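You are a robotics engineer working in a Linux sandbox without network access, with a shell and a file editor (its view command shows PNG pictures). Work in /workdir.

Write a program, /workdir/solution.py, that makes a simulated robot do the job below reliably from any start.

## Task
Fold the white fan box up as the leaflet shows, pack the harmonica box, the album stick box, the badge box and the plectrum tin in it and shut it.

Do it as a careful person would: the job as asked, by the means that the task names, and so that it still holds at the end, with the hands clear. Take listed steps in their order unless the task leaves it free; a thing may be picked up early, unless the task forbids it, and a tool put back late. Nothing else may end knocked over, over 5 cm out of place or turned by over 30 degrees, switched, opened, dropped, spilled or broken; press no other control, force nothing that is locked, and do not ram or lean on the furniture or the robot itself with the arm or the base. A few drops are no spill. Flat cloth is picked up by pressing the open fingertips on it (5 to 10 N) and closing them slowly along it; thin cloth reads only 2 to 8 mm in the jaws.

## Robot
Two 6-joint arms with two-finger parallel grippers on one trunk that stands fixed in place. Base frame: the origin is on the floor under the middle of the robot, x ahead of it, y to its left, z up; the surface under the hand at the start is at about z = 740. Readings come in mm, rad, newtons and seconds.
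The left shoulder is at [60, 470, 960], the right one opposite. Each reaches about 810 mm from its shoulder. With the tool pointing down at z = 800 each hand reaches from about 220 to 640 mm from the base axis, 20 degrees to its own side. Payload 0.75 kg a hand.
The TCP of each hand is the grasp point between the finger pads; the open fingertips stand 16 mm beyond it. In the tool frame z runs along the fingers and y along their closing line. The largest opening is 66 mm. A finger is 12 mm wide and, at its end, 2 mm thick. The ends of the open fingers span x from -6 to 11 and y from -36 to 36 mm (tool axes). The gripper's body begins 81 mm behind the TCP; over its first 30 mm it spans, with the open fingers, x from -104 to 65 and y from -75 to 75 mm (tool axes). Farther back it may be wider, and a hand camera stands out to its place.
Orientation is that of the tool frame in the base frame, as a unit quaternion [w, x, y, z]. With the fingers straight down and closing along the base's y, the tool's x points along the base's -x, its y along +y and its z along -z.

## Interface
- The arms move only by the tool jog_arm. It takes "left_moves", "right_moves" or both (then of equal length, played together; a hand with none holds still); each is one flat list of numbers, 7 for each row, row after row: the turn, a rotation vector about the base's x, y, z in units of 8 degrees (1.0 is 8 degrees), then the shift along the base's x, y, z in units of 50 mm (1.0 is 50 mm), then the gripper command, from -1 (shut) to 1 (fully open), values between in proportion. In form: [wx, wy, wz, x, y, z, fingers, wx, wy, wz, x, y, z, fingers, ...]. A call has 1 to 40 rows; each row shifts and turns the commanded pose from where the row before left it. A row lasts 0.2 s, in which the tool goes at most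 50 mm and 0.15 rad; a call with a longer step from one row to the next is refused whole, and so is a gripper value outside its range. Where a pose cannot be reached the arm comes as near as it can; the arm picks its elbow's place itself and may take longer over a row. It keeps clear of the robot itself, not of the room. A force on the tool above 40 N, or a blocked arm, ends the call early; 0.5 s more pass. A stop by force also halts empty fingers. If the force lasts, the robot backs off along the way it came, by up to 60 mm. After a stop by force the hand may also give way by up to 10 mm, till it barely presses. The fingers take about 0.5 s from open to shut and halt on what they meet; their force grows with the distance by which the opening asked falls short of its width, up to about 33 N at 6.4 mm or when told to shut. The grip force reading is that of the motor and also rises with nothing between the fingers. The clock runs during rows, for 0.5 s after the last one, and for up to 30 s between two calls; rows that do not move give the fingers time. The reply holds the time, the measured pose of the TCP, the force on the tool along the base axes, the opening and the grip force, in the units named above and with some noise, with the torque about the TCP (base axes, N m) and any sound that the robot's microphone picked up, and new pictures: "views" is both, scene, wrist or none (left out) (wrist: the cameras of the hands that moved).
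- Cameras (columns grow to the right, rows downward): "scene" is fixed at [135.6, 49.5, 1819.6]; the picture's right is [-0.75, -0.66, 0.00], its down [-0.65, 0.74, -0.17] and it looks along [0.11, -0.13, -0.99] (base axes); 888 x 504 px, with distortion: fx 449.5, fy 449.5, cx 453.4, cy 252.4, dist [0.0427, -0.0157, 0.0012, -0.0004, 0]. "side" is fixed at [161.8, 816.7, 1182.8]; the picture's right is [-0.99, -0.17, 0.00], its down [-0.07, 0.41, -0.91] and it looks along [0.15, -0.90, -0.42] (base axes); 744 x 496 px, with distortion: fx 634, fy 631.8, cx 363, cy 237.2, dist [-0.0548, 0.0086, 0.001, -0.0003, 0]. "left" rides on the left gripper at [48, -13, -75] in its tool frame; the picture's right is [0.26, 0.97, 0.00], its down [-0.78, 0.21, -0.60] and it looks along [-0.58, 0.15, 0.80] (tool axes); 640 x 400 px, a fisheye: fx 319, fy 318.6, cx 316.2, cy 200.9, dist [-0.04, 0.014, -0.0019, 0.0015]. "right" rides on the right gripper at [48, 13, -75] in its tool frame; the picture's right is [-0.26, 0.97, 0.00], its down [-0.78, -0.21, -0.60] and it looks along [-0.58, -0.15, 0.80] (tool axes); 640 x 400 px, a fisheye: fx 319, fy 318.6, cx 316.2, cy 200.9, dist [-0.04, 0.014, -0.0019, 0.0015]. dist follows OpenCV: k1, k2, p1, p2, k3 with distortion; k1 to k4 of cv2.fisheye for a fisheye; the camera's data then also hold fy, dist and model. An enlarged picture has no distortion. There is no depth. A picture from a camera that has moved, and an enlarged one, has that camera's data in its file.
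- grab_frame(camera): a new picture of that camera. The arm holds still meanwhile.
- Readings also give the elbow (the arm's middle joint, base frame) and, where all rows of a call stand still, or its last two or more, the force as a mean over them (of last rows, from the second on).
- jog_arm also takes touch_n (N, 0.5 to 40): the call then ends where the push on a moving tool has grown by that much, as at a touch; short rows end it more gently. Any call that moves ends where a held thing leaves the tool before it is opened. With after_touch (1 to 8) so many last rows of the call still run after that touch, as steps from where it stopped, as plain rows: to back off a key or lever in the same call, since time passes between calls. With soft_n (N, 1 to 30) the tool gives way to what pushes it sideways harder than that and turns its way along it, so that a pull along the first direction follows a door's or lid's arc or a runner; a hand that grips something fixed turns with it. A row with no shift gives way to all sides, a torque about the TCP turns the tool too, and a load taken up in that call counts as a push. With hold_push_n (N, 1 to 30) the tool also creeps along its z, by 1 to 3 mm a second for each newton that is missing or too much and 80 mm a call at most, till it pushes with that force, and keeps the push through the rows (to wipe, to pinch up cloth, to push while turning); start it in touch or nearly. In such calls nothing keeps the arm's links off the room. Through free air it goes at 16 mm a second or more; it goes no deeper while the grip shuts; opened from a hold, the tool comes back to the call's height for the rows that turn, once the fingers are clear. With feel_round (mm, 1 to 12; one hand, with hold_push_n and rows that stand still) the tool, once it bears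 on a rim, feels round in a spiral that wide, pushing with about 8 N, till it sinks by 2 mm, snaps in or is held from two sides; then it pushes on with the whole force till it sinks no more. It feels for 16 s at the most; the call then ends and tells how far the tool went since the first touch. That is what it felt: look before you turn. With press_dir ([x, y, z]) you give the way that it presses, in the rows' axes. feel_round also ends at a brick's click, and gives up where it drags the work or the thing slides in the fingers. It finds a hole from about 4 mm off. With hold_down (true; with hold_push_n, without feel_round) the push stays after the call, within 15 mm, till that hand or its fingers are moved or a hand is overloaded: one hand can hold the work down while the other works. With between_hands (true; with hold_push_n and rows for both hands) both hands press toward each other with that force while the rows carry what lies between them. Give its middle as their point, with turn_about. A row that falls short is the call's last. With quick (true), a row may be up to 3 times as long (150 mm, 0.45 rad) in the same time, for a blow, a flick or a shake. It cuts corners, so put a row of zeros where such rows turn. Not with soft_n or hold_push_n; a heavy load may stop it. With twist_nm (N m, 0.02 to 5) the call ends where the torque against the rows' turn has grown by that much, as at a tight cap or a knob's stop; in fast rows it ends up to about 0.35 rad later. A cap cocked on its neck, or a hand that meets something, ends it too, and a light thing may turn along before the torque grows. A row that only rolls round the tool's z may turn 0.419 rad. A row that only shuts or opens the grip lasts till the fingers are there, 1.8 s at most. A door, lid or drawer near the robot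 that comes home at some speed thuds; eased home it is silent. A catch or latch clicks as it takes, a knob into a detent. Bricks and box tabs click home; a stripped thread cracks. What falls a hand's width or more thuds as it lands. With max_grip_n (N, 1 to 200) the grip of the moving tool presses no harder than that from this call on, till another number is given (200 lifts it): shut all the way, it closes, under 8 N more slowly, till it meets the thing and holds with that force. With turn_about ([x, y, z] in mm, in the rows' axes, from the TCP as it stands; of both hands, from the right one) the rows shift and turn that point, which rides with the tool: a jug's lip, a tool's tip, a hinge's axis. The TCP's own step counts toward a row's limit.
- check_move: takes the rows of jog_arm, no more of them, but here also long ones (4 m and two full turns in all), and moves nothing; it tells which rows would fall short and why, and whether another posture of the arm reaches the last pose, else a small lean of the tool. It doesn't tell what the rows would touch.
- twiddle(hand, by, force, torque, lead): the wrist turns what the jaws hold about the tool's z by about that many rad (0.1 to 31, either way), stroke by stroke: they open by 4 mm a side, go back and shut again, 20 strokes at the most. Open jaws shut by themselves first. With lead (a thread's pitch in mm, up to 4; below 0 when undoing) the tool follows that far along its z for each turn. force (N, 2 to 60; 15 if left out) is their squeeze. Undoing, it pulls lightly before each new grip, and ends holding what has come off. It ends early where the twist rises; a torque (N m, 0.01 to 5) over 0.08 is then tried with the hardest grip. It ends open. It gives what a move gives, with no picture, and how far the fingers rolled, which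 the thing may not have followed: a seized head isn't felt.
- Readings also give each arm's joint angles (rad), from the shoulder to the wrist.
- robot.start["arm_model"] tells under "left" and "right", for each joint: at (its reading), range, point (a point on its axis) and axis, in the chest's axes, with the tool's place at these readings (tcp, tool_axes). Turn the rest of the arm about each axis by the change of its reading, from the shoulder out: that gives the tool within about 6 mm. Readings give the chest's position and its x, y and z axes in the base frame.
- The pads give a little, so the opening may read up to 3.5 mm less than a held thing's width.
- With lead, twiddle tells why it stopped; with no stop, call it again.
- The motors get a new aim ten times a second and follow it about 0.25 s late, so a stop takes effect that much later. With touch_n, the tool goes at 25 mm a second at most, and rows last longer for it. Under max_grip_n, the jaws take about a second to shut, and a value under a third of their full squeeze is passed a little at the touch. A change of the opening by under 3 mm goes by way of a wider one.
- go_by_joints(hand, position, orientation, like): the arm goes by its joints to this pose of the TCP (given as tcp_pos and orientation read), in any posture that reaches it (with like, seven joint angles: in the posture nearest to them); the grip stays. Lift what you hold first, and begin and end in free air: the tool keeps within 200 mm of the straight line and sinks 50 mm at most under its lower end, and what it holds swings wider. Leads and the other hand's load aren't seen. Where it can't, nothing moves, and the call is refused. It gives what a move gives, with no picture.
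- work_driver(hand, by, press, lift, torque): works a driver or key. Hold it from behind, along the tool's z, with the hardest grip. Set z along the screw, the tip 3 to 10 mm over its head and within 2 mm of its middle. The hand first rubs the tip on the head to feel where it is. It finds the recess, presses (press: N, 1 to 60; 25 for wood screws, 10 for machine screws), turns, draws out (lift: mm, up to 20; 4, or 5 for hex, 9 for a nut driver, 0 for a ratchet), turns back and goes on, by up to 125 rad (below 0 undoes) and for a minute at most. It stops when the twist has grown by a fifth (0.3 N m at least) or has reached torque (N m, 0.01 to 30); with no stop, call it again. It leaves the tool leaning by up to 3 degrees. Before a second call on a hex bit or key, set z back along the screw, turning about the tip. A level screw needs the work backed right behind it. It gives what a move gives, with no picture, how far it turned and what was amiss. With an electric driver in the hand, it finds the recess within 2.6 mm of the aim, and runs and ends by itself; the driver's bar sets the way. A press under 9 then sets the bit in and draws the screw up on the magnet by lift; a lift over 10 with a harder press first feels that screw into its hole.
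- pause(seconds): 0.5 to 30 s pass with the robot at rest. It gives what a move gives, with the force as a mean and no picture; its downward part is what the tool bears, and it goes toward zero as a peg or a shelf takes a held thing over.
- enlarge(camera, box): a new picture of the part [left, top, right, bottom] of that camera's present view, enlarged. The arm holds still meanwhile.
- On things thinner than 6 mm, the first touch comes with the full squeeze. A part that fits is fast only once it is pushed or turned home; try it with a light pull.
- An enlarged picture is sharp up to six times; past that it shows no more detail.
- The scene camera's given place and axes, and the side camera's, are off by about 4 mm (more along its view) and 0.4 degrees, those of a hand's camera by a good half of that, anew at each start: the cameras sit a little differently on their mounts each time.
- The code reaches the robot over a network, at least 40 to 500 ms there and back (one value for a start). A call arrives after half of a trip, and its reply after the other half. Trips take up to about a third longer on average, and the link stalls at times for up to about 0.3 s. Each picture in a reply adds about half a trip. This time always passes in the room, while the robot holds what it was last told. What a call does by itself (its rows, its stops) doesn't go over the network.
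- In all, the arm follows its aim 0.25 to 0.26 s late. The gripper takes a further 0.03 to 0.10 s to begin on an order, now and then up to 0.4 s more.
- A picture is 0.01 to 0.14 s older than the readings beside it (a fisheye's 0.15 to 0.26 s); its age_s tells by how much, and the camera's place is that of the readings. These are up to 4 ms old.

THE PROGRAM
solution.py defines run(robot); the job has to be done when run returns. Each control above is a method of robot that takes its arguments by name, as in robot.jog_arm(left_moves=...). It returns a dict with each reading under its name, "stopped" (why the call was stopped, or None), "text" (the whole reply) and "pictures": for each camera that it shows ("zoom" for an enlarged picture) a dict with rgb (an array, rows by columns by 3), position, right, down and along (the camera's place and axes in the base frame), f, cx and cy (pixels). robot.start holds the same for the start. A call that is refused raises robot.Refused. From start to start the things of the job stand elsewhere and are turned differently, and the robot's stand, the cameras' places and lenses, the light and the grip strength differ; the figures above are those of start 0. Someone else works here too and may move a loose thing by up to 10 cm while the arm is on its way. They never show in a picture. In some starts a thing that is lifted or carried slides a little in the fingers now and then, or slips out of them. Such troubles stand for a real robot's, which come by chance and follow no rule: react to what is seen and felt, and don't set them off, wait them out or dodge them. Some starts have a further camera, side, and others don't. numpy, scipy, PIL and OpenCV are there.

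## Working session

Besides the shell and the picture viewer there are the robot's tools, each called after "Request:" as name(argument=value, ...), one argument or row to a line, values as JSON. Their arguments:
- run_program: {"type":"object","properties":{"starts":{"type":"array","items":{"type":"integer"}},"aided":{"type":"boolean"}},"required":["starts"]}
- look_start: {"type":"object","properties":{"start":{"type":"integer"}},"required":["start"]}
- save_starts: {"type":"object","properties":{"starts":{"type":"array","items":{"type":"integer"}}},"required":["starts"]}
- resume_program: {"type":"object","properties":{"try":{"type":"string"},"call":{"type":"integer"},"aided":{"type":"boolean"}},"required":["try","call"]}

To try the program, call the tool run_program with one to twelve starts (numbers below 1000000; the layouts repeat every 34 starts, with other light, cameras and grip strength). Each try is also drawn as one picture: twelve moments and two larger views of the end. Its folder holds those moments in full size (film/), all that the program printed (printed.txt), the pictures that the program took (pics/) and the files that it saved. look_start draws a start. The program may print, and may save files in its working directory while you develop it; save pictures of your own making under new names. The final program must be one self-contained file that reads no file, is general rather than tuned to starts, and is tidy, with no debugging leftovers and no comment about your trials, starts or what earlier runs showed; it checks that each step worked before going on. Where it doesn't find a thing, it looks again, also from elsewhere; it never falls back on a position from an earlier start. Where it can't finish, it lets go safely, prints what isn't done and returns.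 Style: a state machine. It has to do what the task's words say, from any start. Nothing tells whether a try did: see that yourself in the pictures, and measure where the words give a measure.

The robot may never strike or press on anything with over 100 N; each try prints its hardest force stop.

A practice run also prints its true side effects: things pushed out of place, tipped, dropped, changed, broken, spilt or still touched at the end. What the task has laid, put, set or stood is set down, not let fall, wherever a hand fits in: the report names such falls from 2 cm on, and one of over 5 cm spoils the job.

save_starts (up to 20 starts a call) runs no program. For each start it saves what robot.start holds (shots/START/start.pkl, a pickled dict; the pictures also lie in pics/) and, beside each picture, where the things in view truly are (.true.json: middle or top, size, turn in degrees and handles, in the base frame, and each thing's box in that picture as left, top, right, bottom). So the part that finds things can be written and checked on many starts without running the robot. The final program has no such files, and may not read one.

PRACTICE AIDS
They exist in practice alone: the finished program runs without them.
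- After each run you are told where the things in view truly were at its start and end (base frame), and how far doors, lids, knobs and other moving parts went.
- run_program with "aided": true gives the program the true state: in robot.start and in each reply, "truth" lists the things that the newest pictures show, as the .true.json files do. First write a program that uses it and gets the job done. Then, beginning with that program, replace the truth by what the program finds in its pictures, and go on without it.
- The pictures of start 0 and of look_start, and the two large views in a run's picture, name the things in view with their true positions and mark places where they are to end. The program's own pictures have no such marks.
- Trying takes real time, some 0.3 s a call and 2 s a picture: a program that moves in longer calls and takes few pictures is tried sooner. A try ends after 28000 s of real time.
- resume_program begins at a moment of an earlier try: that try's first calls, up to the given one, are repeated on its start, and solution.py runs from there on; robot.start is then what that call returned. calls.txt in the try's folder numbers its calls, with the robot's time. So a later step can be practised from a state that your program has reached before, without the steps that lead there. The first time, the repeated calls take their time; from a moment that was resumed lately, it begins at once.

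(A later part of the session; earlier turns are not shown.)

```bash
cd /workdir && cat src/c.py
```

```text
# ---------------------------------------------------------------- the bench

BOARD_TOP = 749.0
BOARD_DEPTH = 330.0
SITE = vec(408, -90, BOARD_TOP)     # where both hands reach all of the box
STAND_FRONT = 187.0                 # the grippers have to stay ahead of the robot's stand
REST = {"left": Pose(vec(80, 230, 960), tool(-85, 0)), "right": Pose(vec(80, -230, 960), tool(85, 0))}
HOLDS = {"left": ((0, 35, 0), tool(-90, 40)), "right": ((0, -30, 0), tool(90, 35))}
LID_HOLD = (0, 140, 0), tool(90, 40)


class Bench:
    """What is known of the box and the board, and the moves that every step uses."""

    def __init__(self, robot):
        self.rig = Rig(robot)
        self.arms = self.rig.arms
        self.box = None
        self.view = None            # the latest look at the box
        self.locked = set()         # creases that no longer spring back
        self.resting = set()
        self.holder = None          # the hand that presses the card on the board

    def at(self, p, R, opening, by=None, force=ZERO, speed=None, firm=None, swing=False):
        """An aim in the box frame; with by, p is the inner face of the finger that pushes that way."""
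        p, frame = np.asarray(p, float), self.box.pose
        if by is not None:
            p = p + R[:, 1] * np.sign(R[:, 1] @ by) * opening / 2
        return Aim(frame(p), frame.R @ R, opening, frame.R @ force, speed,
                   None if firm is None else frame.R @ firm, swing)

    def where(self, hand, by=None):
        """Where the fingertips, or the one that pushes along by, are in the box frame."""
        arm = self.arms[hand]
        pose = self.box.pose.inverse() @ arm.pose
        return pose.p if by is None else pose.p - pose.R[:, 1] * np.sign(pose.R[:, 1] @ by) * arm.opening / 2

    def lag(self, hand, direction):
        """How far the hand is short of its aim along a direction of the box frame."""
        return -self.arms[hand].error @ self.box.pose.R @ direction

    def raised(self, hand, height):
        p = self.arms[hand].aim.p
        return Aim(vec(p[0], p[1], max(p[2], BOARD_TOP + height)), force=ZERO, speed=25)

    def approach(self, hand, aim, height=110):
        """The way over the top to an aim in free air."""
        self.resting.discard(hand)
        if self.holder == hand:
            self.holder = None
        above = vec(aim.p[0], aim.p[1], max(aim.p[2], BOARD_TOP + height))
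        return [Aim(force=ZERO), self.raised(hand, height), Aim(above, aim.R, aim.opening, ZERO, 40, swing=True),
                replace(aim, speed=aim.speed or 25)]

    def retire(self, *hands, height=130):
        for hand in hands:
            if hand not in self.resting:
                if self.holder == hand:
                    self.holder = None
                self.rig.go(hand, Aim(force=ZERO), self.raised(hand, height))
                self.rig.anchor(hand, REST[hand])
                self.resting.add(hand)

    def look(self, expected=None):
        """Find the box anew from above, taking it to be folded as known or as now expected."""
        box = self.box.folded(expected or {})
        creases = [name for name, angle in box.angles.items() if angle and name not in self.locked]
        for margin in (45, 170):
            corners = box.corners()
            self.view = self.rig.scene_view(np.vstack([corners + margin * way for way in (X, -X, Y, -Y)]))
            guesses = box, search_box(self.view, box, margin, range(-margin // 6, margin // 6 + 1, 3))
            found, count, share = max((fit_box(self.view, guess, creases) for guess in guesses), key=lambda f: f[1])
            if count >= 50 and share >= 0.45:
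                self.box = found
                return
        raise Fault("the box is not to be seen")

    def is_folded(self, crease, angle):
        """Whether a panel has left its flat place; if so it is taken to stand at about that angle."""
        return white_share(self.view, self.box.folded({crease: angle}), {crease: 0}) < 0.45

    def hold(self, hand, spot=None, R=None, opening=50, height=110):
        """Press the card on the board with both fingertips."""
        if spot is None:
            spot, R = HOLDS[hand]
        p = vec(*spot) + Z * (CARD + 5.5 * abs(R[2, 0]))
        self.rig.go(hand, *self.approach(hand, self.at(p + 9 * Z, R, opening), height), settle=True)
        self.rig.go(hand, self.at(p, R, opening, speed=5), self.at(p, R, opening, force=-28 * Z))
        if abs(self.where(hand)[2] - p[2]) > 7:
            raise Fault(f"the {hand} hand did not come down on the card")
        self.holder = hand

    def bring(self, goal, point=ZERO):
        """Slide the card under the holding hand until the box frame, and above all this point of it, lies as at goal."""
        arm, lag = self.arms[self.holder], 3.0
        for slack in (3, 3, 3, 4, 5, 6, 8):
            change = goal @ self.box.pose.inverse()
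            way, twist = (goal(point) - self.box.pose(point)) * [1, 1, 0], np.degrees(rotvec(change.R)[2])
            if abs(way[0]) < slack and abs(way[1]) < 2 * slack and abs(twist) < 0.7 * slack:
                return
            end = change @ arm.pose
            along = unit((end.p - arm.pose.p) * [1, 1, 0] + 1e-6 * X)
            end.p[2] = arm.aim.p[2]
            R = turn(Z, np.clip(twist / 2, -2, 2)) @ rot(Z * rotvec(end.R @ arm.aim.R.T)[2]) @ arm.aim.R
            self.rig.go(self.holder, Aim(force=5 * along - 12 * Z), Aim(end.p + lag * along, R, speed=8), Aim(force=-28 * Z))
            lag = np.clip(-arm.error @ along, 1, 8)
            self.box = Box(goal, self.box.angles)
            self.look()
        raise Fault("the card does not slide to where the hands reach it")

    def crowding(self, hand, aim):
        """How much farther from the robot an aim must be for the gripper to clear the stand."""
        arm = self.arms[hand]
        sent = arm.chain.forward(arm.chain.inverse(aim)[0] - arm.offset)
        return STAND_FRONT - sent([(x, y, -97) for x in (-20, 20) for y in (-75, 75)])[:, 0].min()


# ---------------------------------------------------------------- folding

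def poker(inward, R, lean=14, yaw=8):
    """Tool axes near R whose rear finger leans out and leads with its low corner, to catch an edge."""
    z = R[:, 2] / abs(R[2, 2])
    z = unit(z - inward * (z @ inward) + inward * np.tan(np.radians(lean)))
    back = (inward * (z @ inward) - z) * [1, 1, 0]
    y = turn(Z, yaw * np.sign(np.cross(back, inward)[2])) @ inward * np.sign(R[:, 1] @ inward)
    x = unit(np.cross(turn(np.cross(y, Z) * np.sign(y @ inward), lean) @ y, z))
    return np.array([x, np.cross(z, x), z]).T


class Folder(Bench):
    """The folds. Card springs back, so each crease is bent past where it should stay."""

    def touch_edge(self, hand, edge, inward, R):
        """Slide one fingertip along the board against a cut edge; returns where it is."""
        edge = edge + 5.5 * R[:, 0] * np.sign(R[2, 0])

        def at(depth, force=ZERO, z=0, **more):
            return self.at(edge + depth * inward + z * Z, R, OPEN, inward, force, **more)

        self.rig.go(hand, at(-7, z=5, speed=25), settle=True)
        self.rig.go(hand, at(-7, speed=5), at(-7, -8 * Z), at(-7, 4 * inward - 8 * Z),
                    at(1, 4 * inward - 8 * Z, speed=4), at(1, 10 * inward - 8 * Z, firm=inward))
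        return self.where(hand, inward)

    def arc(self, start, inward, R, length, angles, push, lift):
        """Carry an edge round its crease by pushing it toward the crease."""
        way = [self.at(start, R, OPEN, inward, push * inward - Z, firm=inward)]
        for a in angles:
            c, n = cos_sin(a)
            force = push * (inward * c - Z * n) + lift * (0.43 * a + 6.8) / 12 * (inward * n + Z * c)
            way.append(self.at(start + length * (inward * (1 - c) + Z * n), R, OPEN, inward, force, 8, inward))
        return way

    def lift_edge(self, hand, edge, inward, R, length, lift, top):
        """Get a fingertip under a panel that lies flat, and raise it. A first small lift leaves the gap."""
        edge = vec(*edge)
        way = self.approach(hand, self.at(edge - 7 * inward + 25 * Z, R, OPEN, inward))
        self.rig.move(**{hand: way, self.holder: [Aim(force=-32 * Z - 4 * self.box.pose.R @ inward)]})
        for _ in range(4):
            start = self.touch_edge(hand, edge, inward, R)
            self.rig.go(hand, *self.arc(start, inward, R, length, [np.degrees(7 / length)], 10, lift),
                        self.at(start + 4.5 * Z, R, OPEN, inward, 5 * inward, 3),
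                        self.at(start + 4.5 * Z - 5 * inward, R, OPEN, inward, speed=3))
            start = self.touch_edge(hand, edge, inward, R)
            self.rig.go(hand, *self.arc(start, inward, R, length, np.arange(10, top + 1, 10), 9, lift))
            if self.lag(hand, inward) > -5:
                return start
            self.rig.go(hand, self.at(edge - 7 * inward + 40 * Z, R, OPEN, inward))
        raise Fault("the fingertip does not get under the edge")

    def fold_side(self, s):
        inward = -s * X
        R = poker(inward, tool(90, 17))
        self.lift_edge("right", (s * 139.4, -42, 0), inward, R, 51, 2.3, 40)
        way = []
        for a in range(60, 136, 15):
            c, n = cos_sin(a)
            x, z = (51 * c, min(51 * n - 4, 38)) if a < 90 else (38 * c, 3 + 38 * n - c * (a - 90) / 20)
            way.append(self.at((s * (89 + x + 1.5 * n), -40, z), R, OPEN, inward, 4.6 * (inward * n + Z * c), 14))
        self.rig.go("right", *way, *[self.at((s * x, -40, z), R, OPEN, inward, speed=20)
                                     for x, z in ((55, 25), (80, 50), (85, 80))])

    def fold_ear(self, hand, s, end):
        """Sweep an ear round, at the front (end -1) or the back (end 1) of a side wall."""
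        inward = -s * X

        def at(a, z, speed):
            c, n = cos_sin(a)
            R = turn(np.cross(inward, Z), np.interp(a, [20, 130], [4, -8])) @ tool(-end * 90, 28)
            return self.at(vec(s * (94 - 42 * n), end * (68.5 + 42 * c), z) + 6 * R[:, 0], R, 36, inward, speed=speed)

        self.rig.go(hand, *self.approach(hand, at(-38, 25, 22), 85), settle=True)
        self.rig.go(hand, *[at(a, np.interp(a, [20, 135], [25, 17]), 14) for a in range(-15, 136, 15)],
                    *[at(a, 17, 16) for a in range(115, 20, -22)], at(20, 22, 16), at(20, 80, 16))

    def fold_front(self):
        """Bend the top crease of the front wall while that still lies low, then raise the wall."""
        x = self.lift_edge("right", (0, -178.2, 0), Y, poker(Y, tool(0, 10)), 56, 1.5, 30)[0]

        def at(y, z, push, lean, lift=0, speed=8):
            return self.at((x, y, z), poker(Y, tool(0, 10), lean), OPEN, Y, push * Y + lift * Z, speed)

        self.rig.go("right", at(-167, 44, 4, 11, 1), at(-158, 54, 5, 6), at(-142, 63, 4, 2, -1),
                    at(-120, 67, 4, 0, -1), at(-98, 62, 4, 0, -1))
        self.rig.go("right", at(-120, 63, 0, 2, speed=14), at(-150, 52, 0, 10, speed=14), at(-175, 36, 0, 20, speed=14),
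                    at(-165, 20, 0, 24, speed=14), at(-145, 5, 0, 24, speed=14), at(-138, 1, 0, 24, -3),
                    at(-114, 1, 5, 24, -2, 5))
        self.rig.go("right", *[at(-71 - 42 * c - 1.5 * n, 1 + 42 * n, 2.5 * n, 24 - a / 9, 2.5 * c)
                               for a in (20, 45, 70, 88) for c, n in [cos_sin(a)]])
        self.rig.go("right", at(-100, 30, 0, 14), at(-135, 25, 0, 14), at(-165, 35, 0, 14, speed=30),
                    at(-185, 46, 0, 14, speed=30))

    def jaws(self, outer, inner, press=0, speed=None):
        """The right hand across the front wall, with its fingertips at these (Y, Z)."""
        span = np.subtract(inner, outer)
        R = rot(X * np.arctan2(span[1], span[0])) @ tool(0, 3)
        return self.at((6, *np.add(outer, inner) / 2), R, min(OPEN, norm(span)), force=-press * Z, speed=speed)

    def at_side(self, s, x, z, opening, press=0, speed=None):
        """The left hand astride a side wall, leaning so that shutting it sets the wall upright."""
        return self.at((s * x, 28, z), turn(Y, -15 * s) @ tool(-90, 35), opening, s * X, -press * Z, speed)

    def clamp_side(self, s):
        """Pin the floor with the inner fingertip, and bring the wall up with the outer one."""
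        self.rig.go("left", *self.approach("left", self.at_side(s, 76, 30, 62, speed=22), 85),
                    self.at_side(s, 82, 13, 56, speed=8), settle=True)
        self.rig.go("left", self.at_side(s, 84, 6, 56, speed=5),
                    *[self.at_side(s, 84, 6, opening, 12) for opening in np.linspace(56, 16, 9)], rest=2)

    def unclamp_side(self, s):
        self.rig.go("left", *[self.at_side(s, 84, 6, opening, 12) for opening in np.linspace(21, 50, 6)],
                    self.at_side(s, 84, 6, 54), self.at_side(s, 80, 16, 60, speed=8), self.at_side(s, 74, 85, 62, speed=25))

    def roll_front(self):
        """Roll the inner wall over the ears; returns how thick the wall then is.

        The ears of side walls that lean out stand too high and get dragged inward. So the roll
        halts with the inner wall level, and the left hand sets each side wall upright to free its ear.
        """
        jaws = self.jaws
        self.rig.go("right", *self.approach("right", jaws((-190, 80), (-159, 110))), jaws((-181, 40), (-150, 70)), settle=True)
        self.rig.go("right", jaws((-121, 44), (-90, 74), speed=10), jaws((-95, 44), (-65, 74), speed=10),
                    jaws((-78, 36), (-44, 72), speed=8), jaws((-74, 33), (-32, 66), speed=8), jaws((-74, 33), (-28, 60), speed=5))
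        self.clamp_side(1)
        self.unclamp_side(1)
        self.clamp_side(-1)
        self.look({"front": 88, "top": 70, "inner": 8, **{(name, s): 88 for name in ("side", "front ear") for s in (1, -1)}})
        pin = [replace(self.arms["left"].aim)]
        self.rig.move(left=pin, right=[jaws(outer, inner, press, 8) for outer, inner, press in (
            ((-74, 30), (-26, 54), 2), ((-74, 26), (-29, 38), 3), ((-74, 24), (-39, 26), 3))])
        if self.lag("right", -Z) > 12:
            self.rig.go("right", jaws((-76, 33), (-30, 62), speed=10), jaws((-100, 50), (-60, 85), speed=12))
            self.unclamp_side(-1)
            return np.inf
        self.rig.move(left=pin, right=[jaws(outer, inner, press, 8) for outer, inner, press in (
            ((-74, 20), (-50, 19), 3), ((-73, 18), (-58, 17), 3), ((-72, 17), (-63, 17), 3),
            ((-69.5, 20), (-65.5, 20), 3), ((-69.5, 20), (-65.5, 20), 18))], rest=3)
        thickness = self.arms["right"].opening
        self.unclamp_side(-1)
        self.retire("left")
        self.free_front()
        return thickness

    def press_front(self):
        """Press on top of the front wall, so that its tabs snap into their slots."""
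        R = tool(90, 0)
        self.rig.go("right", *self.approach("right", self.at((0, -67, 63), R, OPEN), 80), settle=True)
        self.rig.go("right", *[self.at((0, -67, 53), R, OPEN, force=-f * Z, speed=4) for f in (5, 12, 20, 30)], rest=3)
        height = self.where("right")[2]
        self.rig.go("right", self.at((0, -67, 53), R, OPEN), self.at((0, -67, 80), R, OPEN))
        return height

    def grip_front(self):
        R = turn(X, -1.5) @ tool(0, 6)
        self.rig.go("right", *self.approach("right", self.at((0, -67.5, 22), R, 40, speed=20), 80), settle=True)
        self.rig.go("right", *[self.at((0, -67.5, 20), R, opening) for opening in (30, 20, 12, 6, 3)],
                    Aim(force=-6 * Z), rest=2)
        if not 5 < self.arms["right"].opening < 13:
            raise Fault("the right hand does not have the front wall")

    def free_front(self):
        self.rig.go("right", Aim(force=ZERO), Aim(opening=10), Aim(opening=20), Aim(opening=40), self.raised("right", 90))

    def tuck_back_ear(self, s):
        """Bend a back ear nearly flat against its side wall, so that it stays square."""
        R = turn(Y, -s * (14 if s > 0 else 3)) @ tool(-90, 32)

        def at(x, y, speed, push=0, z=16):
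            return self.at((s * x, y, z), R, 44, s * X, push * s * X, speed)

        self.rig.go("left", *self.approach("left", at(58, 135, 22), 85), settle=True)
        self.rig.go("left", at(58, 70, 14), at(60, 46, 12), at(72, 35, 6), at(86, 32, 4, 4), rest=1)
        self.rig.go("left", at(72, 35, 4), at(60, 46, 6), at(56, 62, 6), at(56, 100, 14), at(56, 110, 33, z=85))

    def fold_wing(self, s):
        inward = -s * X
        self.lift_edge("left", (s * 127, 205, 0), inward, poker(inward, tool(-90, 17)), 42.5, 2.6, 40)
        way = []
        for a in range(60, 181, 15):
            c, n = cos_sin(a)
            R = poker(inward, tool(-90, np.interp(a, [60, 120], [17, 32])))
            x, z = ((42.5 * c, min(42.5 * n - 4, 30)) if a < 90
                    else (30 * c, 1.5 + 30 * n - c * (a - 90) / 20 + 5 * abs(R[2, 0])))
            way.append(self.at((s * (84.5 + x + 1.5 * n), 203, z), R, OPEN, inward, 5 * (inward * n + Z * c), 12))
        self.rig.go("left", *way, *[self.at((s * x, 203, z), R, OPEN, inward, speed=speed) for x, z, speed in (
            (56, 20, 5), (66, 32, 6), (80, 36, 6), (98, 36, 8), (100, 80, 20))])

    def raise_by_wing(self):
        """Start the back wall's crease by lifting the lid at its near wing."""
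        def at(a, opening, dz=0, speed=14):
            R = turn(X, a)
            return self.at(vec(-84.5, 72, 1.5 + dz) + R @ vec(0, 118 + a / 25, 16), R @ tool(-90, 40), opening, speed=speed)

        self.rig.go("left", *self.approach("left", at(0, 40, speed=20), 90), settle=True)
        self.rig.go("left", at(0, 20), at(0, 8), at(0, 0), rest=2)
        if self.arms["left"].opening < 0.8:
            raise Fault("the left hand does not have the wing")
        self.rig.go("left", *[at(a, 0) for a in (10, 20, 30, 40, 52, 40, 30, 18)], at(18, 10), at(18, 40), at(18, 40, 80, 25))

    def fold_back_and_flap(self):
        """Stand the back wall up from under the lid's end, then take the flap and fold it on the way down."""
        def under(y, z, lean=35, speed=16):
            return self.at((0, y, z), turn(X, -lean) @ tool(0, 0), OPEN, -Y, speed=speed)

        def behind(a, lean=35):
            c, n = cos_sin(a)
            return under(72 + 199 * c + 2 * n, 199 * n - 2 * c, lean)

        def on_flap(a, flap, opening):
            (c, n), R = cos_sin(a), turn(X, flap - 90) @ tool(0, 0)
            return self.at(vec(0, 72 + 185 * c, 1.5 + 185 * n) - 14 * R[:, 2], R, opening, speed=16)

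        self.rig.go("left", *self.approach("left", under(308, 25, speed=25), 130), settle=True)
        self.rig.go("left", under(306, 6, speed=8), under(272, 6, speed=10), *map(behind, (12, 24, 36, 48, 60, 70)),
                    behind(80, 37), behind(92, 40))
        self.rig.go("left", behind(80, 37), behind(68), behind(54, 34), on_flap(56, 57, 40), on_flap(56, 57, 20),
                    on_flap(56, 57, 0), rest=3)
        if self.arms["left"].opening < 0.8:
            self.rig.go("left", Aim(opening=OPEN))
            raise Fault("the left hand does not have the flap")
        self.rig.go("left", *[on_flap(a, np.interp(a, [8, 56], [110, 57]), 0) for a in (45, 35, 25, 16, 8)],
                    on_flap(10, 100, 0), on_flap(13, 92, 0), on_flap(14, 85, 20), on_flap(15, 80, OPEN),
                    self.at((0, 270, 150), tool(0, 0), OPEN))

    def shut_lid(self):
        """The left hand brings the lid over; the right backs the tray and then steers the flap inside."""
        pusher = tool(90, 45)

        def left(y, z, lean=45, opening=0, speed=16, force=ZERO):
            return self.at((0, y, z), turn(X, -lean) @ tool(0, 0), opening, Y, force, speed)

        def behind(a, r):
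            c, n = cos_sin(a)
            return left(72 + r * c + 3 * n, r * n - 3 * c)

        def on_lid(a, lean, r=56, opening=64, speed=8, press=0):
            c, n = cos_sin(a)
            return left(72 - r * c + 3 * n, 52.5 + r * n + 3 * c, lean, opening, speed, -press * (Z + 0.7 * Y))

        def right(y, z, speed=8, force=ZERO):
            return self.at(vec(0, y, z) + 5.5 * pusher[:, 0], pusher, 50, force=force, speed=speed)

        def on_flap(a, push):
            (c, n), (fc, fn) = cos_sin(27), cos_sin(a)
            return right(74 - 133 * c + 27 * fc + 1.5 * fn, 52.5 + 133 * n + 27 * fn - 1.5 * fc, 10, push * vec(0, -fn, fc))

        self.rig.move(left=self.approach("left", left(305, 30, speed=25), 150),
                      right=self.approach("right", right(-85, 48, 15), 100), settle=True)
        self.rig.move(left=[left(300, 8, speed=8), left(255, 8, speed=10), behind(14, 172)], right=[right(-73.5, 48, 4)])
        self.rig.go("left", *[behind(a, r) for a, r in ((30, 172), (45, 172), (60, 170), (70, 155), (80, 125), (88, 105))],
                    on_lid(82, 46, 50, 0), on_lid(75, 46, 50, 0), on_lid(65, 46, 54, 30), on_lid(55, 46, 58, 58),
                    on_lid(45, 45, speed=6), on_lid(35, 40, speed=6), on_lid(27, 36, speed=4, press=3))
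        self.rig.go("right", right(-85, 48, 4), right(-120, 60, 15), right(-125, 130, 20),
                    on_flap(170, 0), on_flap(195, 0), on_flap(220, 2), on_flap(240, 4), on_flap(260, 5))
        self.rig.move(left=[on_lid(20, 31, speed=3, press=3)], right=[right(-53, 74, force=6 * Y)])
        self.rig.move(left=[on_lid(12, 26, speed=3, press=3)], right=[right(-54, 68, force=6 * Y)])
        self.rig.go("right", right(-66, 70, 4), right(-90, 80))
        self.rig.go("left", on_lid(6, 22, opening=61, speed=3, press=3))
        self.rig.go("left", on_lid(6, 22, opening=61), left(22, 66, 20, OPEN, 4), left(24, 100, 20, OPEN, 10))

    def press_lid(self):
        """Press the lid flush, with the fingertips half on the front wall; returns how high they came to rest."""
        R = tool(90, 0)
        self.rig.go("right", *self.approach("right", self.at((0, -62, 80), R, OPEN), 110), settle=True)
        self.rig.go("right", self.at((0, -62, 54), R, OPEN, speed=5), Aim(force=-12 * Z), rest=2)
        height = self.where("right")[2]
        self.rig.go("right", Aim(force=ZERO), self.at((0, -62, 75), R, OPEN, speed=5))
        return height
```

```bash
cd /workdir && cat src/d.py
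```

```text
# ---------------------------------------------------------------- picking and placing

@dataclass
class Berth:
    """Which hand lays a thing where in the box, and how that hand is tilted about its closing line."""
    hand: str
    spot: tuple
    azimuth: float
    tilt: float


BERTHS = {HARMONICA: Berth("left", (4, 44), 0, 25), ALBUM: Berth("right", (-3, -17), 90, 0),
          BADGES: Berth("right", (-51, -10), 0, 0), TIN: Berth("left", (51, -16), -48, 35)}
TABLE_TOP = 740.0


def gripper_balls(opening):
    """The gripper as balls (x, y, z from the fingertips, radius)."""
    fingers = [(x * (4 + back / 9), s * (opening / 2 + 1 + back / 4), -back, 1.5 + back / 4)
               for back in (2, 9, 18, 30, 48, 72) for x in (-1, 1) for s in (-1, 1)]
    return np.array(fingers + [(48, 0, -85, 22), (0, 55, -112, 25), (0, -55, -112, 25), (0, 0, -112, 30), (-80, 0, -145, 35)])


class Packer(Folder):
    """Finds the four things, picks them up and sets them down."""

    def __init__(self, robot):
        super().__init__(robot)
        self.lying = {}             # thing: its pose when last seen
        self.board = None           # the middle of the board's far edge
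        self.carrying = None        # (hand, thing, the fingertips' pose in the thing's frame)

    def find(self, thing):
        """Look for a thing from above, with its hand out of the way; failing that with both hands out of it."""
        middle = self.board(vec(-BOARD_DEPTH / 2, 0, 0))
        for hands in ([BERTHS[thing].hand], HANDS):
            self.retire(*hands)
            pose = search_thing(self.rig.scene_view(), thing, middle, (280, 580))
            if pose is not None:
                view = self.rig.scene_view(pose.p + 90 * np.array([X, -X, Y, -Y]))
                pose, count, _ = fit_thing([view], thing, search_thing(view, thing, pose.p - Z * thing.size[2] / 2, (80, 80))
                                           or pose, (10, 10, 1, 2, 2, 10))
                if count >= 15:
                    self.lying[thing] = pose
                    return pose
        raise Fault(f"the {thing.name} is not to be seen")

    def sight(self, thing, views, near):
        """A thing's pose from close views, or None. It may lie aslant over the board's edge."""
        rough = search_thing(views[-1], thing, near.p - Z * thing.size[2] / 2, (130, 130))
        if rough is None:
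            return None
        level = fit_thing(views, thing, rough, (10, 10, 6, 0.3, 0.3, 10))
        slanted = max((fit_thing(views, thing, rough.nudged(vec(0, 0, 0, *lean, 0)), (10, 10, 4, 10, 10, 10))
                       for lean in ((0, 0), (20, 0), (-20, 0), (0, 15), (0, -15))), key=lambda f: f[1])
        aslant = slanted[0].R[2, 2] < np.cos(np.radians(7)) and slanted[1] >= level[1] + 6 * (len(views) == 1)
        pose, count, share = fit_thing(views[-1:], thing, (slanted if aslant else level)[0], (3, 3, 1, 0.5, 0.5, 3), (4, 2, 2))
        return pose if count >= 20 and share > 0.65 else None

    def obstacles(self, apart_from):
        """Points on the card and the other things that a hand has to keep off."""
        points = [frame(PANELS[name].points) for name, frame in self.box.frames().items()]
        points += [other.footprint(pose) + Z * z * other.size[2] for other, pose in self.lying.items()
                   if other is not apart_from for z in (0, 0.5)]
        leaflet = [(10 + 0.55 * (z + 9), y, z) for z in range(0, 260, 20) for y in range(-290, 200, 20)]
        points = np.vstack([*points, self.board(leaflet)])
        return points[points[:, 2] > BOARD_TOP + 6]

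    def trouble(self, hand, pose, opening, obstacles):
        """How awkward, close to obstacles or close to the robot's stand a pose of the hand is."""
        balls = gripper_balls(opening)
        near = obstacles[np.linalg.norm(obstacles - pose.p, axis=1) < 230]
        gap = (np.linalg.norm(pose(balls[:, :3])[:, None] - near, axis=2) - balls[:, 3:]).min(initial=50)
        stand = max(0, self.crowding(hand, pose) + 4) if pose.p[0] < 300 else 0
        return self.arms[hand].cost(pose) + max(0, 9 - gap) / 3 + max(0, 1 - gap) + stand

    def choose_grip(self, thing, pose):
        """The best way to take a thing: its pose, turned to suit, the fingertips' pose in that frame, the opening."""
        berth, (length, width, height) = BERTHS[thing], thing.size
        obstacles, options = self.obstacles(thing), []
        for spin in range(0, 360, 20 if thing.round else 90 if length == width else 180):
            turned = pose.nudged(vec(0, 0, 0, 0, 0, spin))
            for tilt in (berth.tilt, berth.tilt + 12, berth.tilt - 12):
                for shift in (0, -12, 12) if length > width else (0,):
                    grip = Pose(vec(shift + 7 * np.tan(np.radians(tilt)), 0, 6 + 5.5 * abs(cos_sin(tilt)[1]) - height / 2),
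                                tool(0, tilt))
                    for spare in (22, 12):
                        opening = min(OPEN, width + spare)
                        options.append((self.trouble(berth.hand, turned @ grip, opening, obstacles) + abs(shift) / 8
                                        + abs(tilt - berth.tilt) / 4 + (22 - spare) / 10, turned, grip, opening))
        return min(options, key=lambda option: option[0])[1:]

    def pick(self, thing):
        """Look at a thing from two sides with the hand's camera, take it and lift it."""
        hand, width = BERTHS[thing].hand, thing.size[1]
        arm, pose = self.arms[hand], self.find(thing)
        for _ in range(3):
            pose, grip, opening = self.choose_grip(thing, pose)
            over = pose @ grip
            aside = 55 * over.R[:, 1] * np.sign(over.R[:, 1] @ (arm.chain.points[1] - over.p))
            self.rig.go(hand, *self.approach(hand, Aim(over.p + aside + 105 * Z, over.R, OPEN), 135), rest=1, settle=True)
            views = [self.rig.hand_view(hand)]
            self.rig.go(hand, Aim(over.p + 80 * Z, speed=25), rest=1, settle=True)
            views.append(self.rig.hand_view(hand))
            seen = self.sight(thing, views, pose)
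            if seen is not None and norm(seen.p - pose.p) < 30:
                break
            pose = seen or self.sight(thing, views[1:], pose) or self.find(thing)
        else:
            raise Fault(f"the {thing.name} does not stay where it was seen")
        self.lying[thing] = seen
        pose, grip, opening = self.choose_grip(thing, seen)
        over = pose @ grip
        self.rig.go(hand, Aim(over.p + 65 * Z, over.R, opening, swing=True), Aim(over(-28 * Z), speed=20), rest=1, settle=True)
        self.rig.go(hand, Aim(over.p, speed=8))
        if norm(arm.error) > 7:
            raise Fault(f"the fingers do not get round the {thing.name}")
        self.rig.go(hand, *[Aim(opening=width + d) for d in (8, 3, -3, -9)], rest=2)
        if abs(arm.opening - width + 1.5) > 3.5:
            self.rig.go(hand, Aim(opening=opening), rest=1)
            raise Fault(f"the {thing.name} is not squarely between the fingers")
        self.carrying = hand, thing, pose.inverse() @ arm.pose
        del self.lying[thing]
        self.rig.go(hand, Aim(over(-15 * Z), speed=10), loaded=True)

    def check_load(self):
        """See how the carried thing lies in the fingers now."""
        hand, thing, grip = self.carrying
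        arm = self.arms[hand]
        if arm.opening < thing.size[1] - 6:
            raise Fault(f"the {thing.name} has slipped out")
        pose, count, share = fit_thing([self.rig.hand_view(hand)], thing, arm.pose @ grip.inverse(),
                                       (8, 1, 5, 2, 15, 2), (14, 8, 4, 2, 1.5))
        if count >= 20 and share > 0.6:
            self.carrying = hand, thing, pose.inverse() @ arm.pose

    def hand_pose_for(self, place):
        """The pose that sets the carried thing level at place, or as nearly level as the arm allows."""
        hand, thing, grip = self.carrying
        usual = tool(0, BERTHS[thing].tilt)
        for share in (1, 0.6, 0.3, 0):
            R = rot(share * rotvec(grip.R @ usual.T)) @ usual
            slant = R @ grip.R.T
            rise = abs(slant[2]) @ thing.size / 2 - thing.size[2] / 2
            pose = place @ Pose(slant @ grip.p + rise * Z, R)
            if self.arms[hand].cost(pose) < 10:
                break
        return pose

    def put(self, place, sink=0.0):
        """Carry the thing to a pose and set it down; the surface may be lower than that by sink."""
        hand, thing, _ = self.carrying
        arm, width = self.arms[hand], thing.size[1]
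        pose = self.hand_pose_for(place)
        self.rig.go(hand, *self.approach(hand, Aim(pose.p + 58 * Z, pose.R, speed=20), 125), rest=1, settle=True, loaded=True)
        self.check_load()
        pose = self.hand_pose_for(place)
        self.rig.go(hand, Aim(pose.p + 55 * Z, pose.R, speed=10), Aim(pose.p + 14 * Z, speed=14), settle=True, loaded=True)
        self.rig.go(hand, Aim(pose.p - (1.5 + sink) * Z, speed=5), rest=1)
        if arm.pose.p[2] - pose.p[2] > 8:
            raise Fault(f"the {thing.name} does not come down where it should")
        self.let_go()
        self.lying[thing] = place

    def let_go(self):
        hand, thing, _ = self.carrying
        arm, width = self.arms[hand], thing.size[1]
        p = vec(*arm.aim.p[:2], arm.pose.p[2])
        self.carrying = None
        self.rig.go(hand, Aim(p, opening=width - 2), Aim(opening=width + 3), Aim(opening=width + 7), Aim(),
                    Aim(p + 25 * Z, speed=8), Aim(p + 75 * Z, speed=20), rest=1)

    def room_round_card(self, stands):
        """A function that gives points' distance from all that the card and the fingers sweep at these stands."""
        step, corner = 3.0, self.board(vec(-BOARD_DEPTH / 2, 0, 0))[:2] - (400, 700)
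        free = np.ones((270, 470), np.uint8)
        shapes = [panel.outline for panel in PANELS.values()] + [mirrored([(165, 180), (165, 235)])]
        tongues = [mirrored([(30, -215), (30, -170)]), mirrored([(35, 290), (35, 360)])]
        poses = [self.box.pose, *stands]
        sweeps = [(shape, a, b) for shape in shapes for a, b in zip(poses, poses[1:])]
        for shape, a, b in sweeps + [(shape, stands[-1], stands[-1]) for shape in tongues]:
            points = np.vstack([pose(np.insert(np.array(shape, float), 2, 0, 1))[:, :2] for pose in (a, b)])
            cv2.fillConvexPoly(free, cv2.convexHull(((points - corner)[:, ::-1] / step).round().astype(np.int32)), 0)
        distance = cv2.distanceTransform(free, cv2.DIST_L2, 5) * step
        return lambda points: float(sample(distance, (points[:, :2] - corner)[:, ::-1] / step).min())

    def choose_parking(self, thing, room):
        """A free, flat place for the carried thing, on the board if there is one, else on the table beside it."""
        hand, _, grip = self.carrying
        side = 1 if hand == "left" else -1
        others = [other.footprint(pose)[:, :2] for other, pose in self.lying.items()]
        options = []
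        for x, y, azimuth in product(range(-305, -20, 10), range(170, 520, 10), range(0, 360, 45)):
            on_board = Pose(vec(x, side * y, thing.size[2] / 2), turn(Z, azimuth))
            rim = thing.footprint(on_board)
            inside = min(400 - abs(rim[:, 1]).max(), -rim[:, 0].max(), BOARD_DEPTH + rim[:, 0].min())
            beside = min(abs(rim[:, 1]).min() - 405, -90 - rim[:, 0].max(), BOARD_DEPTH - 15 + rim[:, 0].min())
            if max(inside, beside) > 4:
                rim = self.board(rim)
                gap = min((np.linalg.norm(rim[:, None, :2] - other, axis=2).min() for other in others), default=99)
                if min(room(rim) - 8, gap - 18) > 0:
                    options.append((3 * (inside <= 4) + max(0, 35 - room(rim)) / 10 + max(0, 40 - gap) / 10
                                    + max(0, 12 - max(inside, beside)) / 8
                                    + norm(rim.mean(0) - self.arms[hand].pose.p) / 200, self.board @ on_board))
        obstacles = self.obstacles(thing)
        options = [(cost + self.trouble(hand, place @ grip, thing.size[1] + 16, obstacles), place)
                   for cost, place in sorted(options, key=lambda option: option[0])[:400]]
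        cost, place = min(options, key=lambda option: option[0], default=(np.inf, None))
        if cost > 25:
            raise Fault(f"there is no room to lay the {thing.name} aside")
        return place

    def is_packed(self, thing, pose):
        """Whether a thing lies low inside the walls."""
        rim = self.box.pose.inverse()(thing.footprint(pose))
        return abs(rim[:, 0]).max() < 90 and -65 < rim[:, 1].min() and rim[:, 1].max() < 69 and rim[:, 2].max() < 24


# ---------------------------------------------------------------- the job

CALIBRATION_POSES = {
    "left": [((-10, 170, 140), tool(0, 0)), ((-20, 90, 100), turn(X, -30) @ tool(0, 5)), ((0, 60, 110), tool(-45, 25)),
             ((30, 70, 90), tool(-90, 30)), ((-80, 150, 100), tool(-115, 15)), ((20, 220, 110), tool(-90, -10)),
             ((0, 190, 140), tool(-150, 5))],
    "right": [((-20, -90, 130), tool(0, 0)), ((-50, -130, 100), turn(X, 20) @ tool(-20, 10)), ((30, -130, 110), tool(60, 0)),
              ((60, -60, 90), tool(90, 22)), ((-80, -70, 100), tool(115, 15)), ((-20, -130, 110), tool(90, -15)),
              ((0, -60, 140), tool(150, 5))]}
SIDES = (1, -1)
TRAY = {"front": 90, "top": 90, "inner": 90, **{(name, s): 90 for name in ("side", "front ear") for s in SIDES}}


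class Job(Packer):
    """The state machine. Each state does one step, checks it and names the next."""
    TRIES = 4

    def __init__(self, robot):
        super().__init__(robot)
        self.stands = {}            # where the box frame is to lie for each step
        self.packed = []
        self.tucked = set()

    def run(self, state="survey"):
        faults = Counter()
        while state:
            try:
                state = getattr(self, state)()
            except Fault as fault:
                faults[state] += 1
                print(f"{state}: {fault}")
                if not self.recover() or faults[state] >= self.TRIES + 4 * (state == "pack"):
                    print(f"Not done: stopped at the step '{state}', with {len(self.packed)} of {len(THINGS)} things packed.")
                    return
        print("The box is folded, packed and shut.")

    def recover(self):
        """Set down what is carried, let go of the card and bring both hands to rest."""
        for _ in range(3):
            try:
                if self.carrying:
                    self.put_back()
                for hand, arm in self.arms.items():
                    if hand not in self.resting:
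                        self.rig.go(hand, Aim(arm.pose.p, arm.pose.R, force=ZERO),
                                    Aim(opening=min(OPEN, max(arm.aim.opening, arm.opening + 14))), Aim(),
                                    Aim(arm.pose(-25 * Z), speed=10))
                    self.resting.discard(hand)
                    self.retire(hand, height=170)
                return True
            except Fault as fault:
                print(f"while letting go: {fault}")
        return False

    def put_back(self):
        hand, thing, _ = self.carrying
        arm = self.arms[hand]
        self.rig.go(hand, Aim(), rest=2)
        if arm.opening < thing.size[1] - 6:
            self.carrying = None
        else:
            self.put(self.choose_parking(thing, self.room_round_card([self.box.pose, self.box.pose])), sink=9)

    def keep_hold(self, hand, stand, **how):
        """Have this hand, and it alone, on the card, and the card at a stand."""
        self.retire(OTHER[hand])
        if self.holder != hand:
            self.retire(hand)
            self.look()
            self.hold(hand, **how)
            self.look()
        if stand:
            self.bring(self.stands[stand], vec(0, 205, 0) if "wing" in stand else ZERO)

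    def confirm(self, angles, **more):
        """Look whether these panels are folded; those that are not count as flat again."""
        self.look({**angles, **more})
        flat = [name for name, angle in angles.items() if not self.is_folded(name, angle)]
        if flat:
            self.box = self.box.folded(dict.fromkeys([*flat, *more], 0))
            raise Fault(f"still flat: {flat}")

    def still_flat(self, name, order=SIDES):
        return [s for s in order if not self.box.angles.get((name, s))]

    def survey(self):
        for hand in HANDS:
            self.rig.anchor(hand, REST[hand])
            self.resting.add(hand)
        self.box = search_box(self.rig.scene_view(), Box(Pose(SITE + 30 * X, np.eye(3))), 260, range(-30, 31, 3))
        self.look()
        return "calibrate"

    def calibrate(self):
        """The arms' readings are some degrees off; the flat blank, seen from many sides, tells by how much."""
        views = []
        for hand in HANDS:
            self.resting.discard(hand)
            for p, R in CALIBRATION_POSES[hand]:
                self.rig.go(hand, Aim(SITE + p, R, OPEN, swing=True, speed=40), rest=2)
                views.append(self.rig.hand_view(hand))
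            self.retire(hand, height=160)
        before = self.box.pose.p
        self.look()
        if norm(self.box.pose.p - before) > 2:
            raise Fault("the blank was moved meanwhile")
        box, share = calibrate(self.rig, self.box, self.view, views)
        if share < 0.55:
            raise Fault("the views of the blank do not agree")
        self.box = box
        for hand in HANDS:
            self.rig.anchor(hand, REST[hand])
        self.board = box.pose @ Pose(vec(board_far_edge(self.rig.scene_view(), box), 59, 0), np.eye(3))
        return "plan"

    def plan(self):
        """Choose where the card is to lie for each fold: a fingertip needs board beside the edge that it lifts."""
        far, (x, y, _) = self.board.p[0], self.box.pose.p
        x, y = np.clip(x, SITE[0] - 10, SITE[0]), np.clip(y, SITE[1] - 8, SITE[1] + 10)

        def stand(x):
            # the far wing has to stay short of the leaflet behind the board
            return Pose(vec(x, y, BOARD_TOP), turn(Z, np.clip((x + 120 - far) / 3.6, 0, 7)))

        def near_stand(hand, edge, R, stand):
            aim = self.at(vec(*edge, 0) - 10 * X, poker(X, R), OPEN, X)
            aim = self.box.pose.inverse() @ Pose(aim.p, aim.R)
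            least = x + 5 + self.crowding(hand, stand(x) @ aim)
            return stand(max(least, x - 10, far - BOARD_DEPTH + 15 - edge[0]))

        self.stands = {
            ("side", 1): stand(min(x, far - 163)),
            ("side", -1): near_stand("right", (-139.4, -42), tool(90, 17), stand),
            "ears": stand(min(x, max(far - 120, x - 12))),
            ("wing", 1): stand(min(x, far - 152)),
            ("wing", -1): near_stand("left", (-127, 205), tool(-90, 17), lambda x: Pose(vec(x, y, BOARD_TOP), np.eye(3))),
            "tray": Pose(vec(x - 5, y + 5, BOARD_TOP), np.eye(3))}
        for name, hand, (spot, R) in ((("side", -1), "left", HOLDS["left"]), (("wing", -1), "right", LID_HOLD)):
            for _ in range(10):
                if not self.arms[hand].reaches(self.stands[name] @ Pose(vec(*spot) - 25 * Z, R)):
                    self.stands[name].p[1] += 6 if hand == "left" else -6
        return "clear"

    def in_turn(self, name):
        """The two sides, the one whose stand is nearer first."""
        return sorted(SIDES, key=lambda s: norm(self.stands[name, s].p - self.box.pose.p))

    def clear(self):
        """Lay aside the things that are in the way of the card or of the fingers that fold it."""
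        self.look()
        stands = [self.stands[name, s] for name in ("side", "wing") for s in self.in_turn("side")]
        room = self.room_round_card(stands + [self.stands["tray"]])
        for thing in THINGS:
            if thing not in self.lying:
                self.find(thing)
        for thing in THINGS:
            if room(thing.footprint(self.lying[thing])) < 5:
                self.pick(thing)
                self.put(self.choose_parking(thing, room), sink=9)
                if room(thing.footprint(self.find(thing))) < 3:
                    raise Fault(f"the {thing.name} is still in the way")
        return "sides"

    def sides(self):
        order = self.still_flat("side", self.in_turn("side"))
        spot, R = HOLDS["left"]
        if order and not self.arms["left"].reaches(self.box.pose @ Pose(vec(*spot) - 20 * Z, R)):
            self.keep_hold("right", ("side", order[0]))
        for s in order:
            self.keep_hold("left", ("side", s))
            self.fold_side(s)
            self.retire("right")
            self.confirm({("side", s): 68})
        return "front_ears"

    def front_ears(self):
        return self.ears("front ear", "right", -1, "back_ears")

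    def back_ears(self):
        return self.ears("back ear", "left", 1, "front")

    def ears(self, name, hand, end, then):
        self.keep_hold(OTHER[hand], "ears")
        for s in self.still_flat(name):
            self.fold_ear(hand, s, end)
        self.retire(hand)
        self.confirm({(name, s): 62 for s in SIDES})
        return then

    def front(self):
        self.keep_hold("left", "ears", spot=(0, 35, 0), R=tool(-90, 42), opening=30)
        self.fold_front()
        self.retire("right")
        self.confirm({"front": 35}, top=38)
        return "roll"

    def roll(self):
        self.keep_hold("left", None, spot=(0, 35, 0), R=tool(-90, 42), opening=30)
        if norm(self.box.pose.p - self.stands["ears"].p) > 12:
            self.bring(self.stands["ears"])
        self.rig.clicks = 0
        thickness = self.roll_front()
        if not 5 < thickness < 11.5:
            self.box = self.box.folded({"front": 50, "top": 52, "inner": 15, **{
                (name, s): 68 for name in ("side", "front ear") for s in SIDES}})
            raise Fault("the inner wall is not down against the front wall")
        self.box = self.box.folded(TRAY)
        self.locked = set(TRAY)
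        return "lock"

    def lock(self):
        self.retire(*HANDS)
        self.look()
        if self.rig.clicks < 2:
            self.press_front()
        if self.rig.clicks < 2:
            self.grip_front()
            self.free_front()
            raise Fault("the tabs have not clicked into their slots")
        return "tuck"

    def tuck(self):
        self.retire("left")
        self.look()
        self.grip_front()
        self.look()
        for s in SIDES:
            if s not in self.tucked:
                self.tuck_back_ear(s)
                self.tucked.add(s)
                self.box = self.box.folded({("back ear", s): 90})
        self.free_front()
        return "wings"

    def wings(self):
        on_lid = dict(spot=LID_HOLD[0], R=LID_HOLD[1], height=130)
        for s in self.still_flat("wing", self.in_turn("wing")):
            self.keep_hold("right", ("wing", s), **on_lid)
            self.fold_wing(s)
            self.retire("left")
            self.confirm({("wing", s): 92})
        self.keep_hold("right", "tray", **on_lid)
        return "back"

    def back(self):
        self.retire(*HANDS)
        self.look()
        self.grip_front()
        self.look()
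        if not self.box.angles.get("back"):
            self.raise_by_wing()
            self.box = self.box.folded({"back": 12})
        self.fold_back_and_flap()
        self.free_front()
        self.retire(*HANDS)
        self.look({"back": 15, "flap": 50})
        return "pack"

    def pack(self):
        for thing in THINGS:
            if thing not in self.packed:
                berth = BERTHS[thing]
                self.retire(*HANDS)
                self.look()
                self.pick(thing)
                place = self.box.pose @ Pose(vec(*berth.spot, CARD + thing.size[2] / 2), turn(Z, berth.azimuth))
                self.put(place)
                seen = self.sight(thing, [self.rig.hand_view(berth.hand)], place) or self.find(thing)
                self.lying[thing] = seen
                if not self.is_packed(thing, seen):
                    raise Fault(f"the {thing.name} does not lie in the box")
                self.packed.append(thing)
        return "shut"

    def shut(self):
        self.retire(*HANDS)
        self.look()
        self.shut_lid()
        self.retire(*HANDS)
        shut = {"back": 90, "lid": 90, "flap": 90}
        self.look(shut)
        self.press_lid()
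        self.retire(*HANDS)
        self.look()
        return None


def run(robot):
    Job(robot).run()
```

```bash
cd /workdir && cat src/dev.py tools/build.py tools/lg.sh tools/sub.py; python3 tools/build.py dev MAXF=3
```

```text
# ======== development only
import pickle, sys, base64, time, os, copyreg
np.set_printoptions(precision=1, suppress=True, linewidth=200)
SENS = True
LOG = open('log.txt', 'w')
def log(*a): print(*a, file=LOG, flush=True)
def short(k): return ''.join(w[0] for w in k.replace('white fan box ', '').split())
def mine(k): return k if isinstance(k, str) else ''.join(w[0] for w in k[0].split()) + '+-'[k[1] < 0]
class Spy:
    def __init__(s, robot, n=0):
        s.r = robot; s.n = n; s.start = robot.start; s.Refused = robot.Refused; s.truth = {}; s.t = 0
    def __getattr__(s, name):
        def f(**kw):
            try: r = getattr(s.r, name)(**kw)
            except s.Refused as e: log('REFUSED', name, e); raise
            s.n += 1; s.t = r.get('time_s', s.t); s.grip = {h: r.get(h + '_grasp_force') for h in HANDS}
            if r.get('truth') and r.get('pictures'): s.truth = {t['name']: t for t in r['truth']}; s.all.update(s.truth)
            if r['stopped'] or 'out of reach' in r['text']: log('  STOP', r['stopped'], [l for l in r['text'].splitlines() if 'reach' in l])
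            for l in r['text'].splitlines():
                if 'heard' in l: log('  ', l)
            return r
        return f
    all = {}
    def state(s):
        b = s.truth.get('white fan box')
        return (f"{b['centre']} {b['yaw']} t{b.get('tilt')} " if b else '') + ' '.join(f"{short(k)}={t['now']:.0f}" for k, t in s.truth.items() if abs(t.get('now', 0)) >= 1)
def caller(skip=('go', 'move', 'dev_move', '<listcomp>')):
    f = sys._getframe(2)
    while f.f_code.co_name in skip: f = f.f_back
    return f.f_code.co_name, f.f_lineno
_move = Rig.move
def dev_move(self, rest=0, settle=False, loaded=False, **ways):
    name, line = caller()
    parts = [ways]
    if name in SPLIT and not settle:
        k = SPLIT[name]; parts = [{h: w[i:i + k] or [Aim()] for h, w in ways.items()} for i in range(0, max(map(len, ways.values())), k)]
    for i, part in enumerate(parts):
        try: _move(self, rest if i == len(parts) - 1 else 0, settle, loaded, **part)
        finally:
            for h in part:
                a = self.arms[h]; B = JOB.box.pose if JOB.box else Pose(ZERO, np.eye(3))
                log(f'[{self.robot.n}] {self.robot.t:.0f}s {name}:{line} {h[0]}', B.inverse()(a.pose.p), 'err', a.error @ B.R, 'F', a.force, 'w', a.opening, 'g', self.robot.grip.get(h), *(('sens', 1000 * (a.sensed_command() - a.command), (a.chain.forward(a.sensed_command()).p - a.chain.forward(a.command).p) @ B.R) if SENS else ()))
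        if name in SPLIT or name in TRACE:
            self.robot.grab_frame(camera='scene'); log('      true', self.robot.state())
            if name in SHOTS: shot(self, SHOTS[name])
def shot(rig, spec):
    cam, p, r = spec; c = SIDE if cam == 'side' else rig.scene
    if c is None: return
    uv = View(c, camera_pose(c), None).project(JOB.box.pose(vec(*p)) + r * np.vstack([np.eye(3), -np.eye(3)])); box = np.clip([uv.min(0), uv.max(0)], 0, c['rgb'].shape[1::-1]).astype(int)
    if (box[1] - box[0]).min() > 16: rig.robot.enlarge(camera=cam, box=box.ravel().tolist())
Rig.move = dev_move
_fit_box = fit_box; FITS = []
def fit_box(*a, **k):
    r = _fit_box(*a, **k); FITS.append(f'{r[1]}/{r[2]:.2f}'); return r
_look = Bench.look
def look(self, expected=None):
    FITS.clear(); t = time.process_time()
    try: _look(self, expected)
    finally:
        b = self.box; log(f'[{self.rig.robot.n}] look', b.pose.p[:2], f'{np.degrees(rotvec(b.pose.R)[2]):.1f}', ' '.join(f'{mine(k)}={v:.0f}' for k, v in b.angles.items() if v and k not in self.locked), *FITS, f'cpu {time.process_time() - t:.1f}'); log('      true', self.rig.robot.state())
        if self.view is not None and DRAW:
            im = self.view.picture['rgb'].copy()
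            for u in self.view.project(b.edges(self.view.pose.p)[0][0]): cv2.circle(im, tuple(np.round(u * 16).astype(int).tolist()), 14, (255, 0, 0), -1, cv2.LINE_AA, 4)
            cv2.imwrite(f'look{self.rig.robot.n:04d}.jpg', im[:, :, ::-1])
Bench.look = look
_ws = white_share
def white_share(view, box, angles):
    r = _ws(view, box, angles); log('   white share', angles, round(float(r), 2)); return r
def said(cls, name):
    old = getattr(cls, name)
    def f(self, thing, *a, **k):
        r = old(self, thing, *a, **k); t = self.rig.robot.all.get(thing.name, {})
        log(f'   {name} {thing.name}', *(('None',) if r is None else (r.p, f'yaw {np.degrees(np.arctan2(r.R[1, 0], r.R[0, 0])):.0f} tilt', np.degrees(r.R[:2, 2]))), '| true', t.get('centre'), t.get('yaw'), t.get('tilt')); return r
    setattr(cls, name, f)
said(Packer, 'find'); said(Packer, 'sight'); said(Packer, 'choose_parking')
_cl = Packer.check_load
def check_load(self):
    g = self.carrying[2]; _cl(self); d = self.carrying[2] @ g.inverse(); log('   load', d.p, np.degrees(rotvec(d.R)))
Packer.check_load = check_load
class Stop(Exception): pass
class P(pickle.Pickler):
    def persistent_id(s, o):
        if isinstance(o, Spy): return 'robot'
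        if isinstance(o, View): return 'none'
        if isinstance(o, Thing): return o.name
        if isinstance(o, np.ndarray) and o.size > 100000: return 'img %d %d' % o.shape[:2]
        if isinstance(o, type) and globals().get(o.__name__) is o and o.__name__ in ('Pose', 'Aim', 'Arm', 'Chain', 'Rig', 'Box', 'Job'): return 'cls ' + o.__name__
class U(pickle.Unpickler):
    def persistent_load(s, k):
        if k.startswith('img'): return np.zeros((*map(int, k.split()[1:]), 3), np.uint8)
        if k.startswith('cls'): return globals()[k[4:]]
        return {'robot': s.spy, 'none': None, **{t.name: t for t in THINGS}}[k]
def staged(name):
    old = getattr(Job, name)
    def f(self):
        n = self.rig.robot.n
        with open(f'state_{n:04d}_{name}.pkl', 'wb') as o: P(o).dump((name, n, self, SIDE))
        log(f'=== {name} [{n}] {self.rig.robot.t:.0f}s')
        if name == UNTIL: raise Stop
        try: return old(self)
        except Fault as e:
            log('FAULT', e); self.nf = getattr(self, 'nf', 0) + 1
            if self.nf > MAXF: print('fault', name, e); self.rig.robot.grab_frame(camera='scene'); log('      true', self.rig.robot.state()); raise Stop
            raise
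    setattr(Job, name, f)
for _n in STATES: staged(_n)
def run(robot):
    global JOB, SIDE
    import io, zlib
    spy = Spy(robot)
    if RESUME:
        u = U(io.BytesIO(zlib.decompress(base64.b64decode(RESUME)))); u.spy = spy; state, spy.n, JOB, SIDE = u.load(); JOB.nf = 0
        for k, v in Job.__new__(Job).__dict__.items(): JOB.__dict__.setdefault(k, v)
    else: JOB = Job(spy); state = 'survey'; SIDE = robot.start['pictures'].get('side')
    try: JOB.run(state)
    except Stop: pass
    log('END', spy.n, spy.t, spy.state())
"""build.py final | build.py dev [key=value ...] [resume=run_start/call]"""
import sys,glob,zlib,base64,re
src=''.join(open(f'/workdir/src/{f}.py').read() for f in 'abcd')
if sys.argv[1]=='dev':
    o=dict(SPLIT='{}',TRACE='()',SHOTS='{}',DRAW='True',UNTIL='None',MAXF='99',RESUME='None')
    for a in sys.argv[2:]:
        k,v=a.split('=',1)
        if k=='resume':
            run,n=v.split('/'); f=glob.glob(f'/workdir/runs/{run}/state_{int(n):04d}_*.pkl')[0]; o['RESUME']=repr(base64.b64encode(zlib.compress(open(f,'rb').read())))
        else: o[k]=repr(v) if k=='UNTIL' else v
    states=sorted(set(re.findall(r'(?:return|-?1,) "([a-z_]+)"\)?\n',src[src.index('class Job'):]))|{'survey'})
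    src+='\n'+''.join(f'{k}={v}\n' for k,v in o.items())+f'STATES={states}\n'+open('/workdir/src/dev.py').read(); print(states)
open('/workdir/solution.py','w').write(src); compile(src,'s','exec')
#!/bin/bash
# lg.sh run_start from-regex nlines
sed -n "/$2/,\$p" /workdir/runs/$1/log.txt | sed 's/ [rl]be=[0-9-]*//g; s/ g [0-9]\.[0-9]$//; s/  */ /g; s/ t0//; s/\.0,/,/g; s/, 750.0\]/]/' | awk '/^ true/{printf " |%s\n",substr($0,6);p=0;next}{if(p)print "";printf "%s",$0;p=1}END{print ""}' | cut -c1-${4:-200} | head -$3
def sub(f,a,b):
    f='/workdir/src/'+f+'.py'; s=open(f).read(); assert s.count(a)==1,(a,s.count(a)); open(f,'w').write(s.replace(a,b))
['back', 'back_ears', 'calibrate', 'clear', 'front', 'front_ears', 'lock', 'pack', 'plan', 'roll', 'shut', 'sides', 'survey', 'tuck', 'wings']
```

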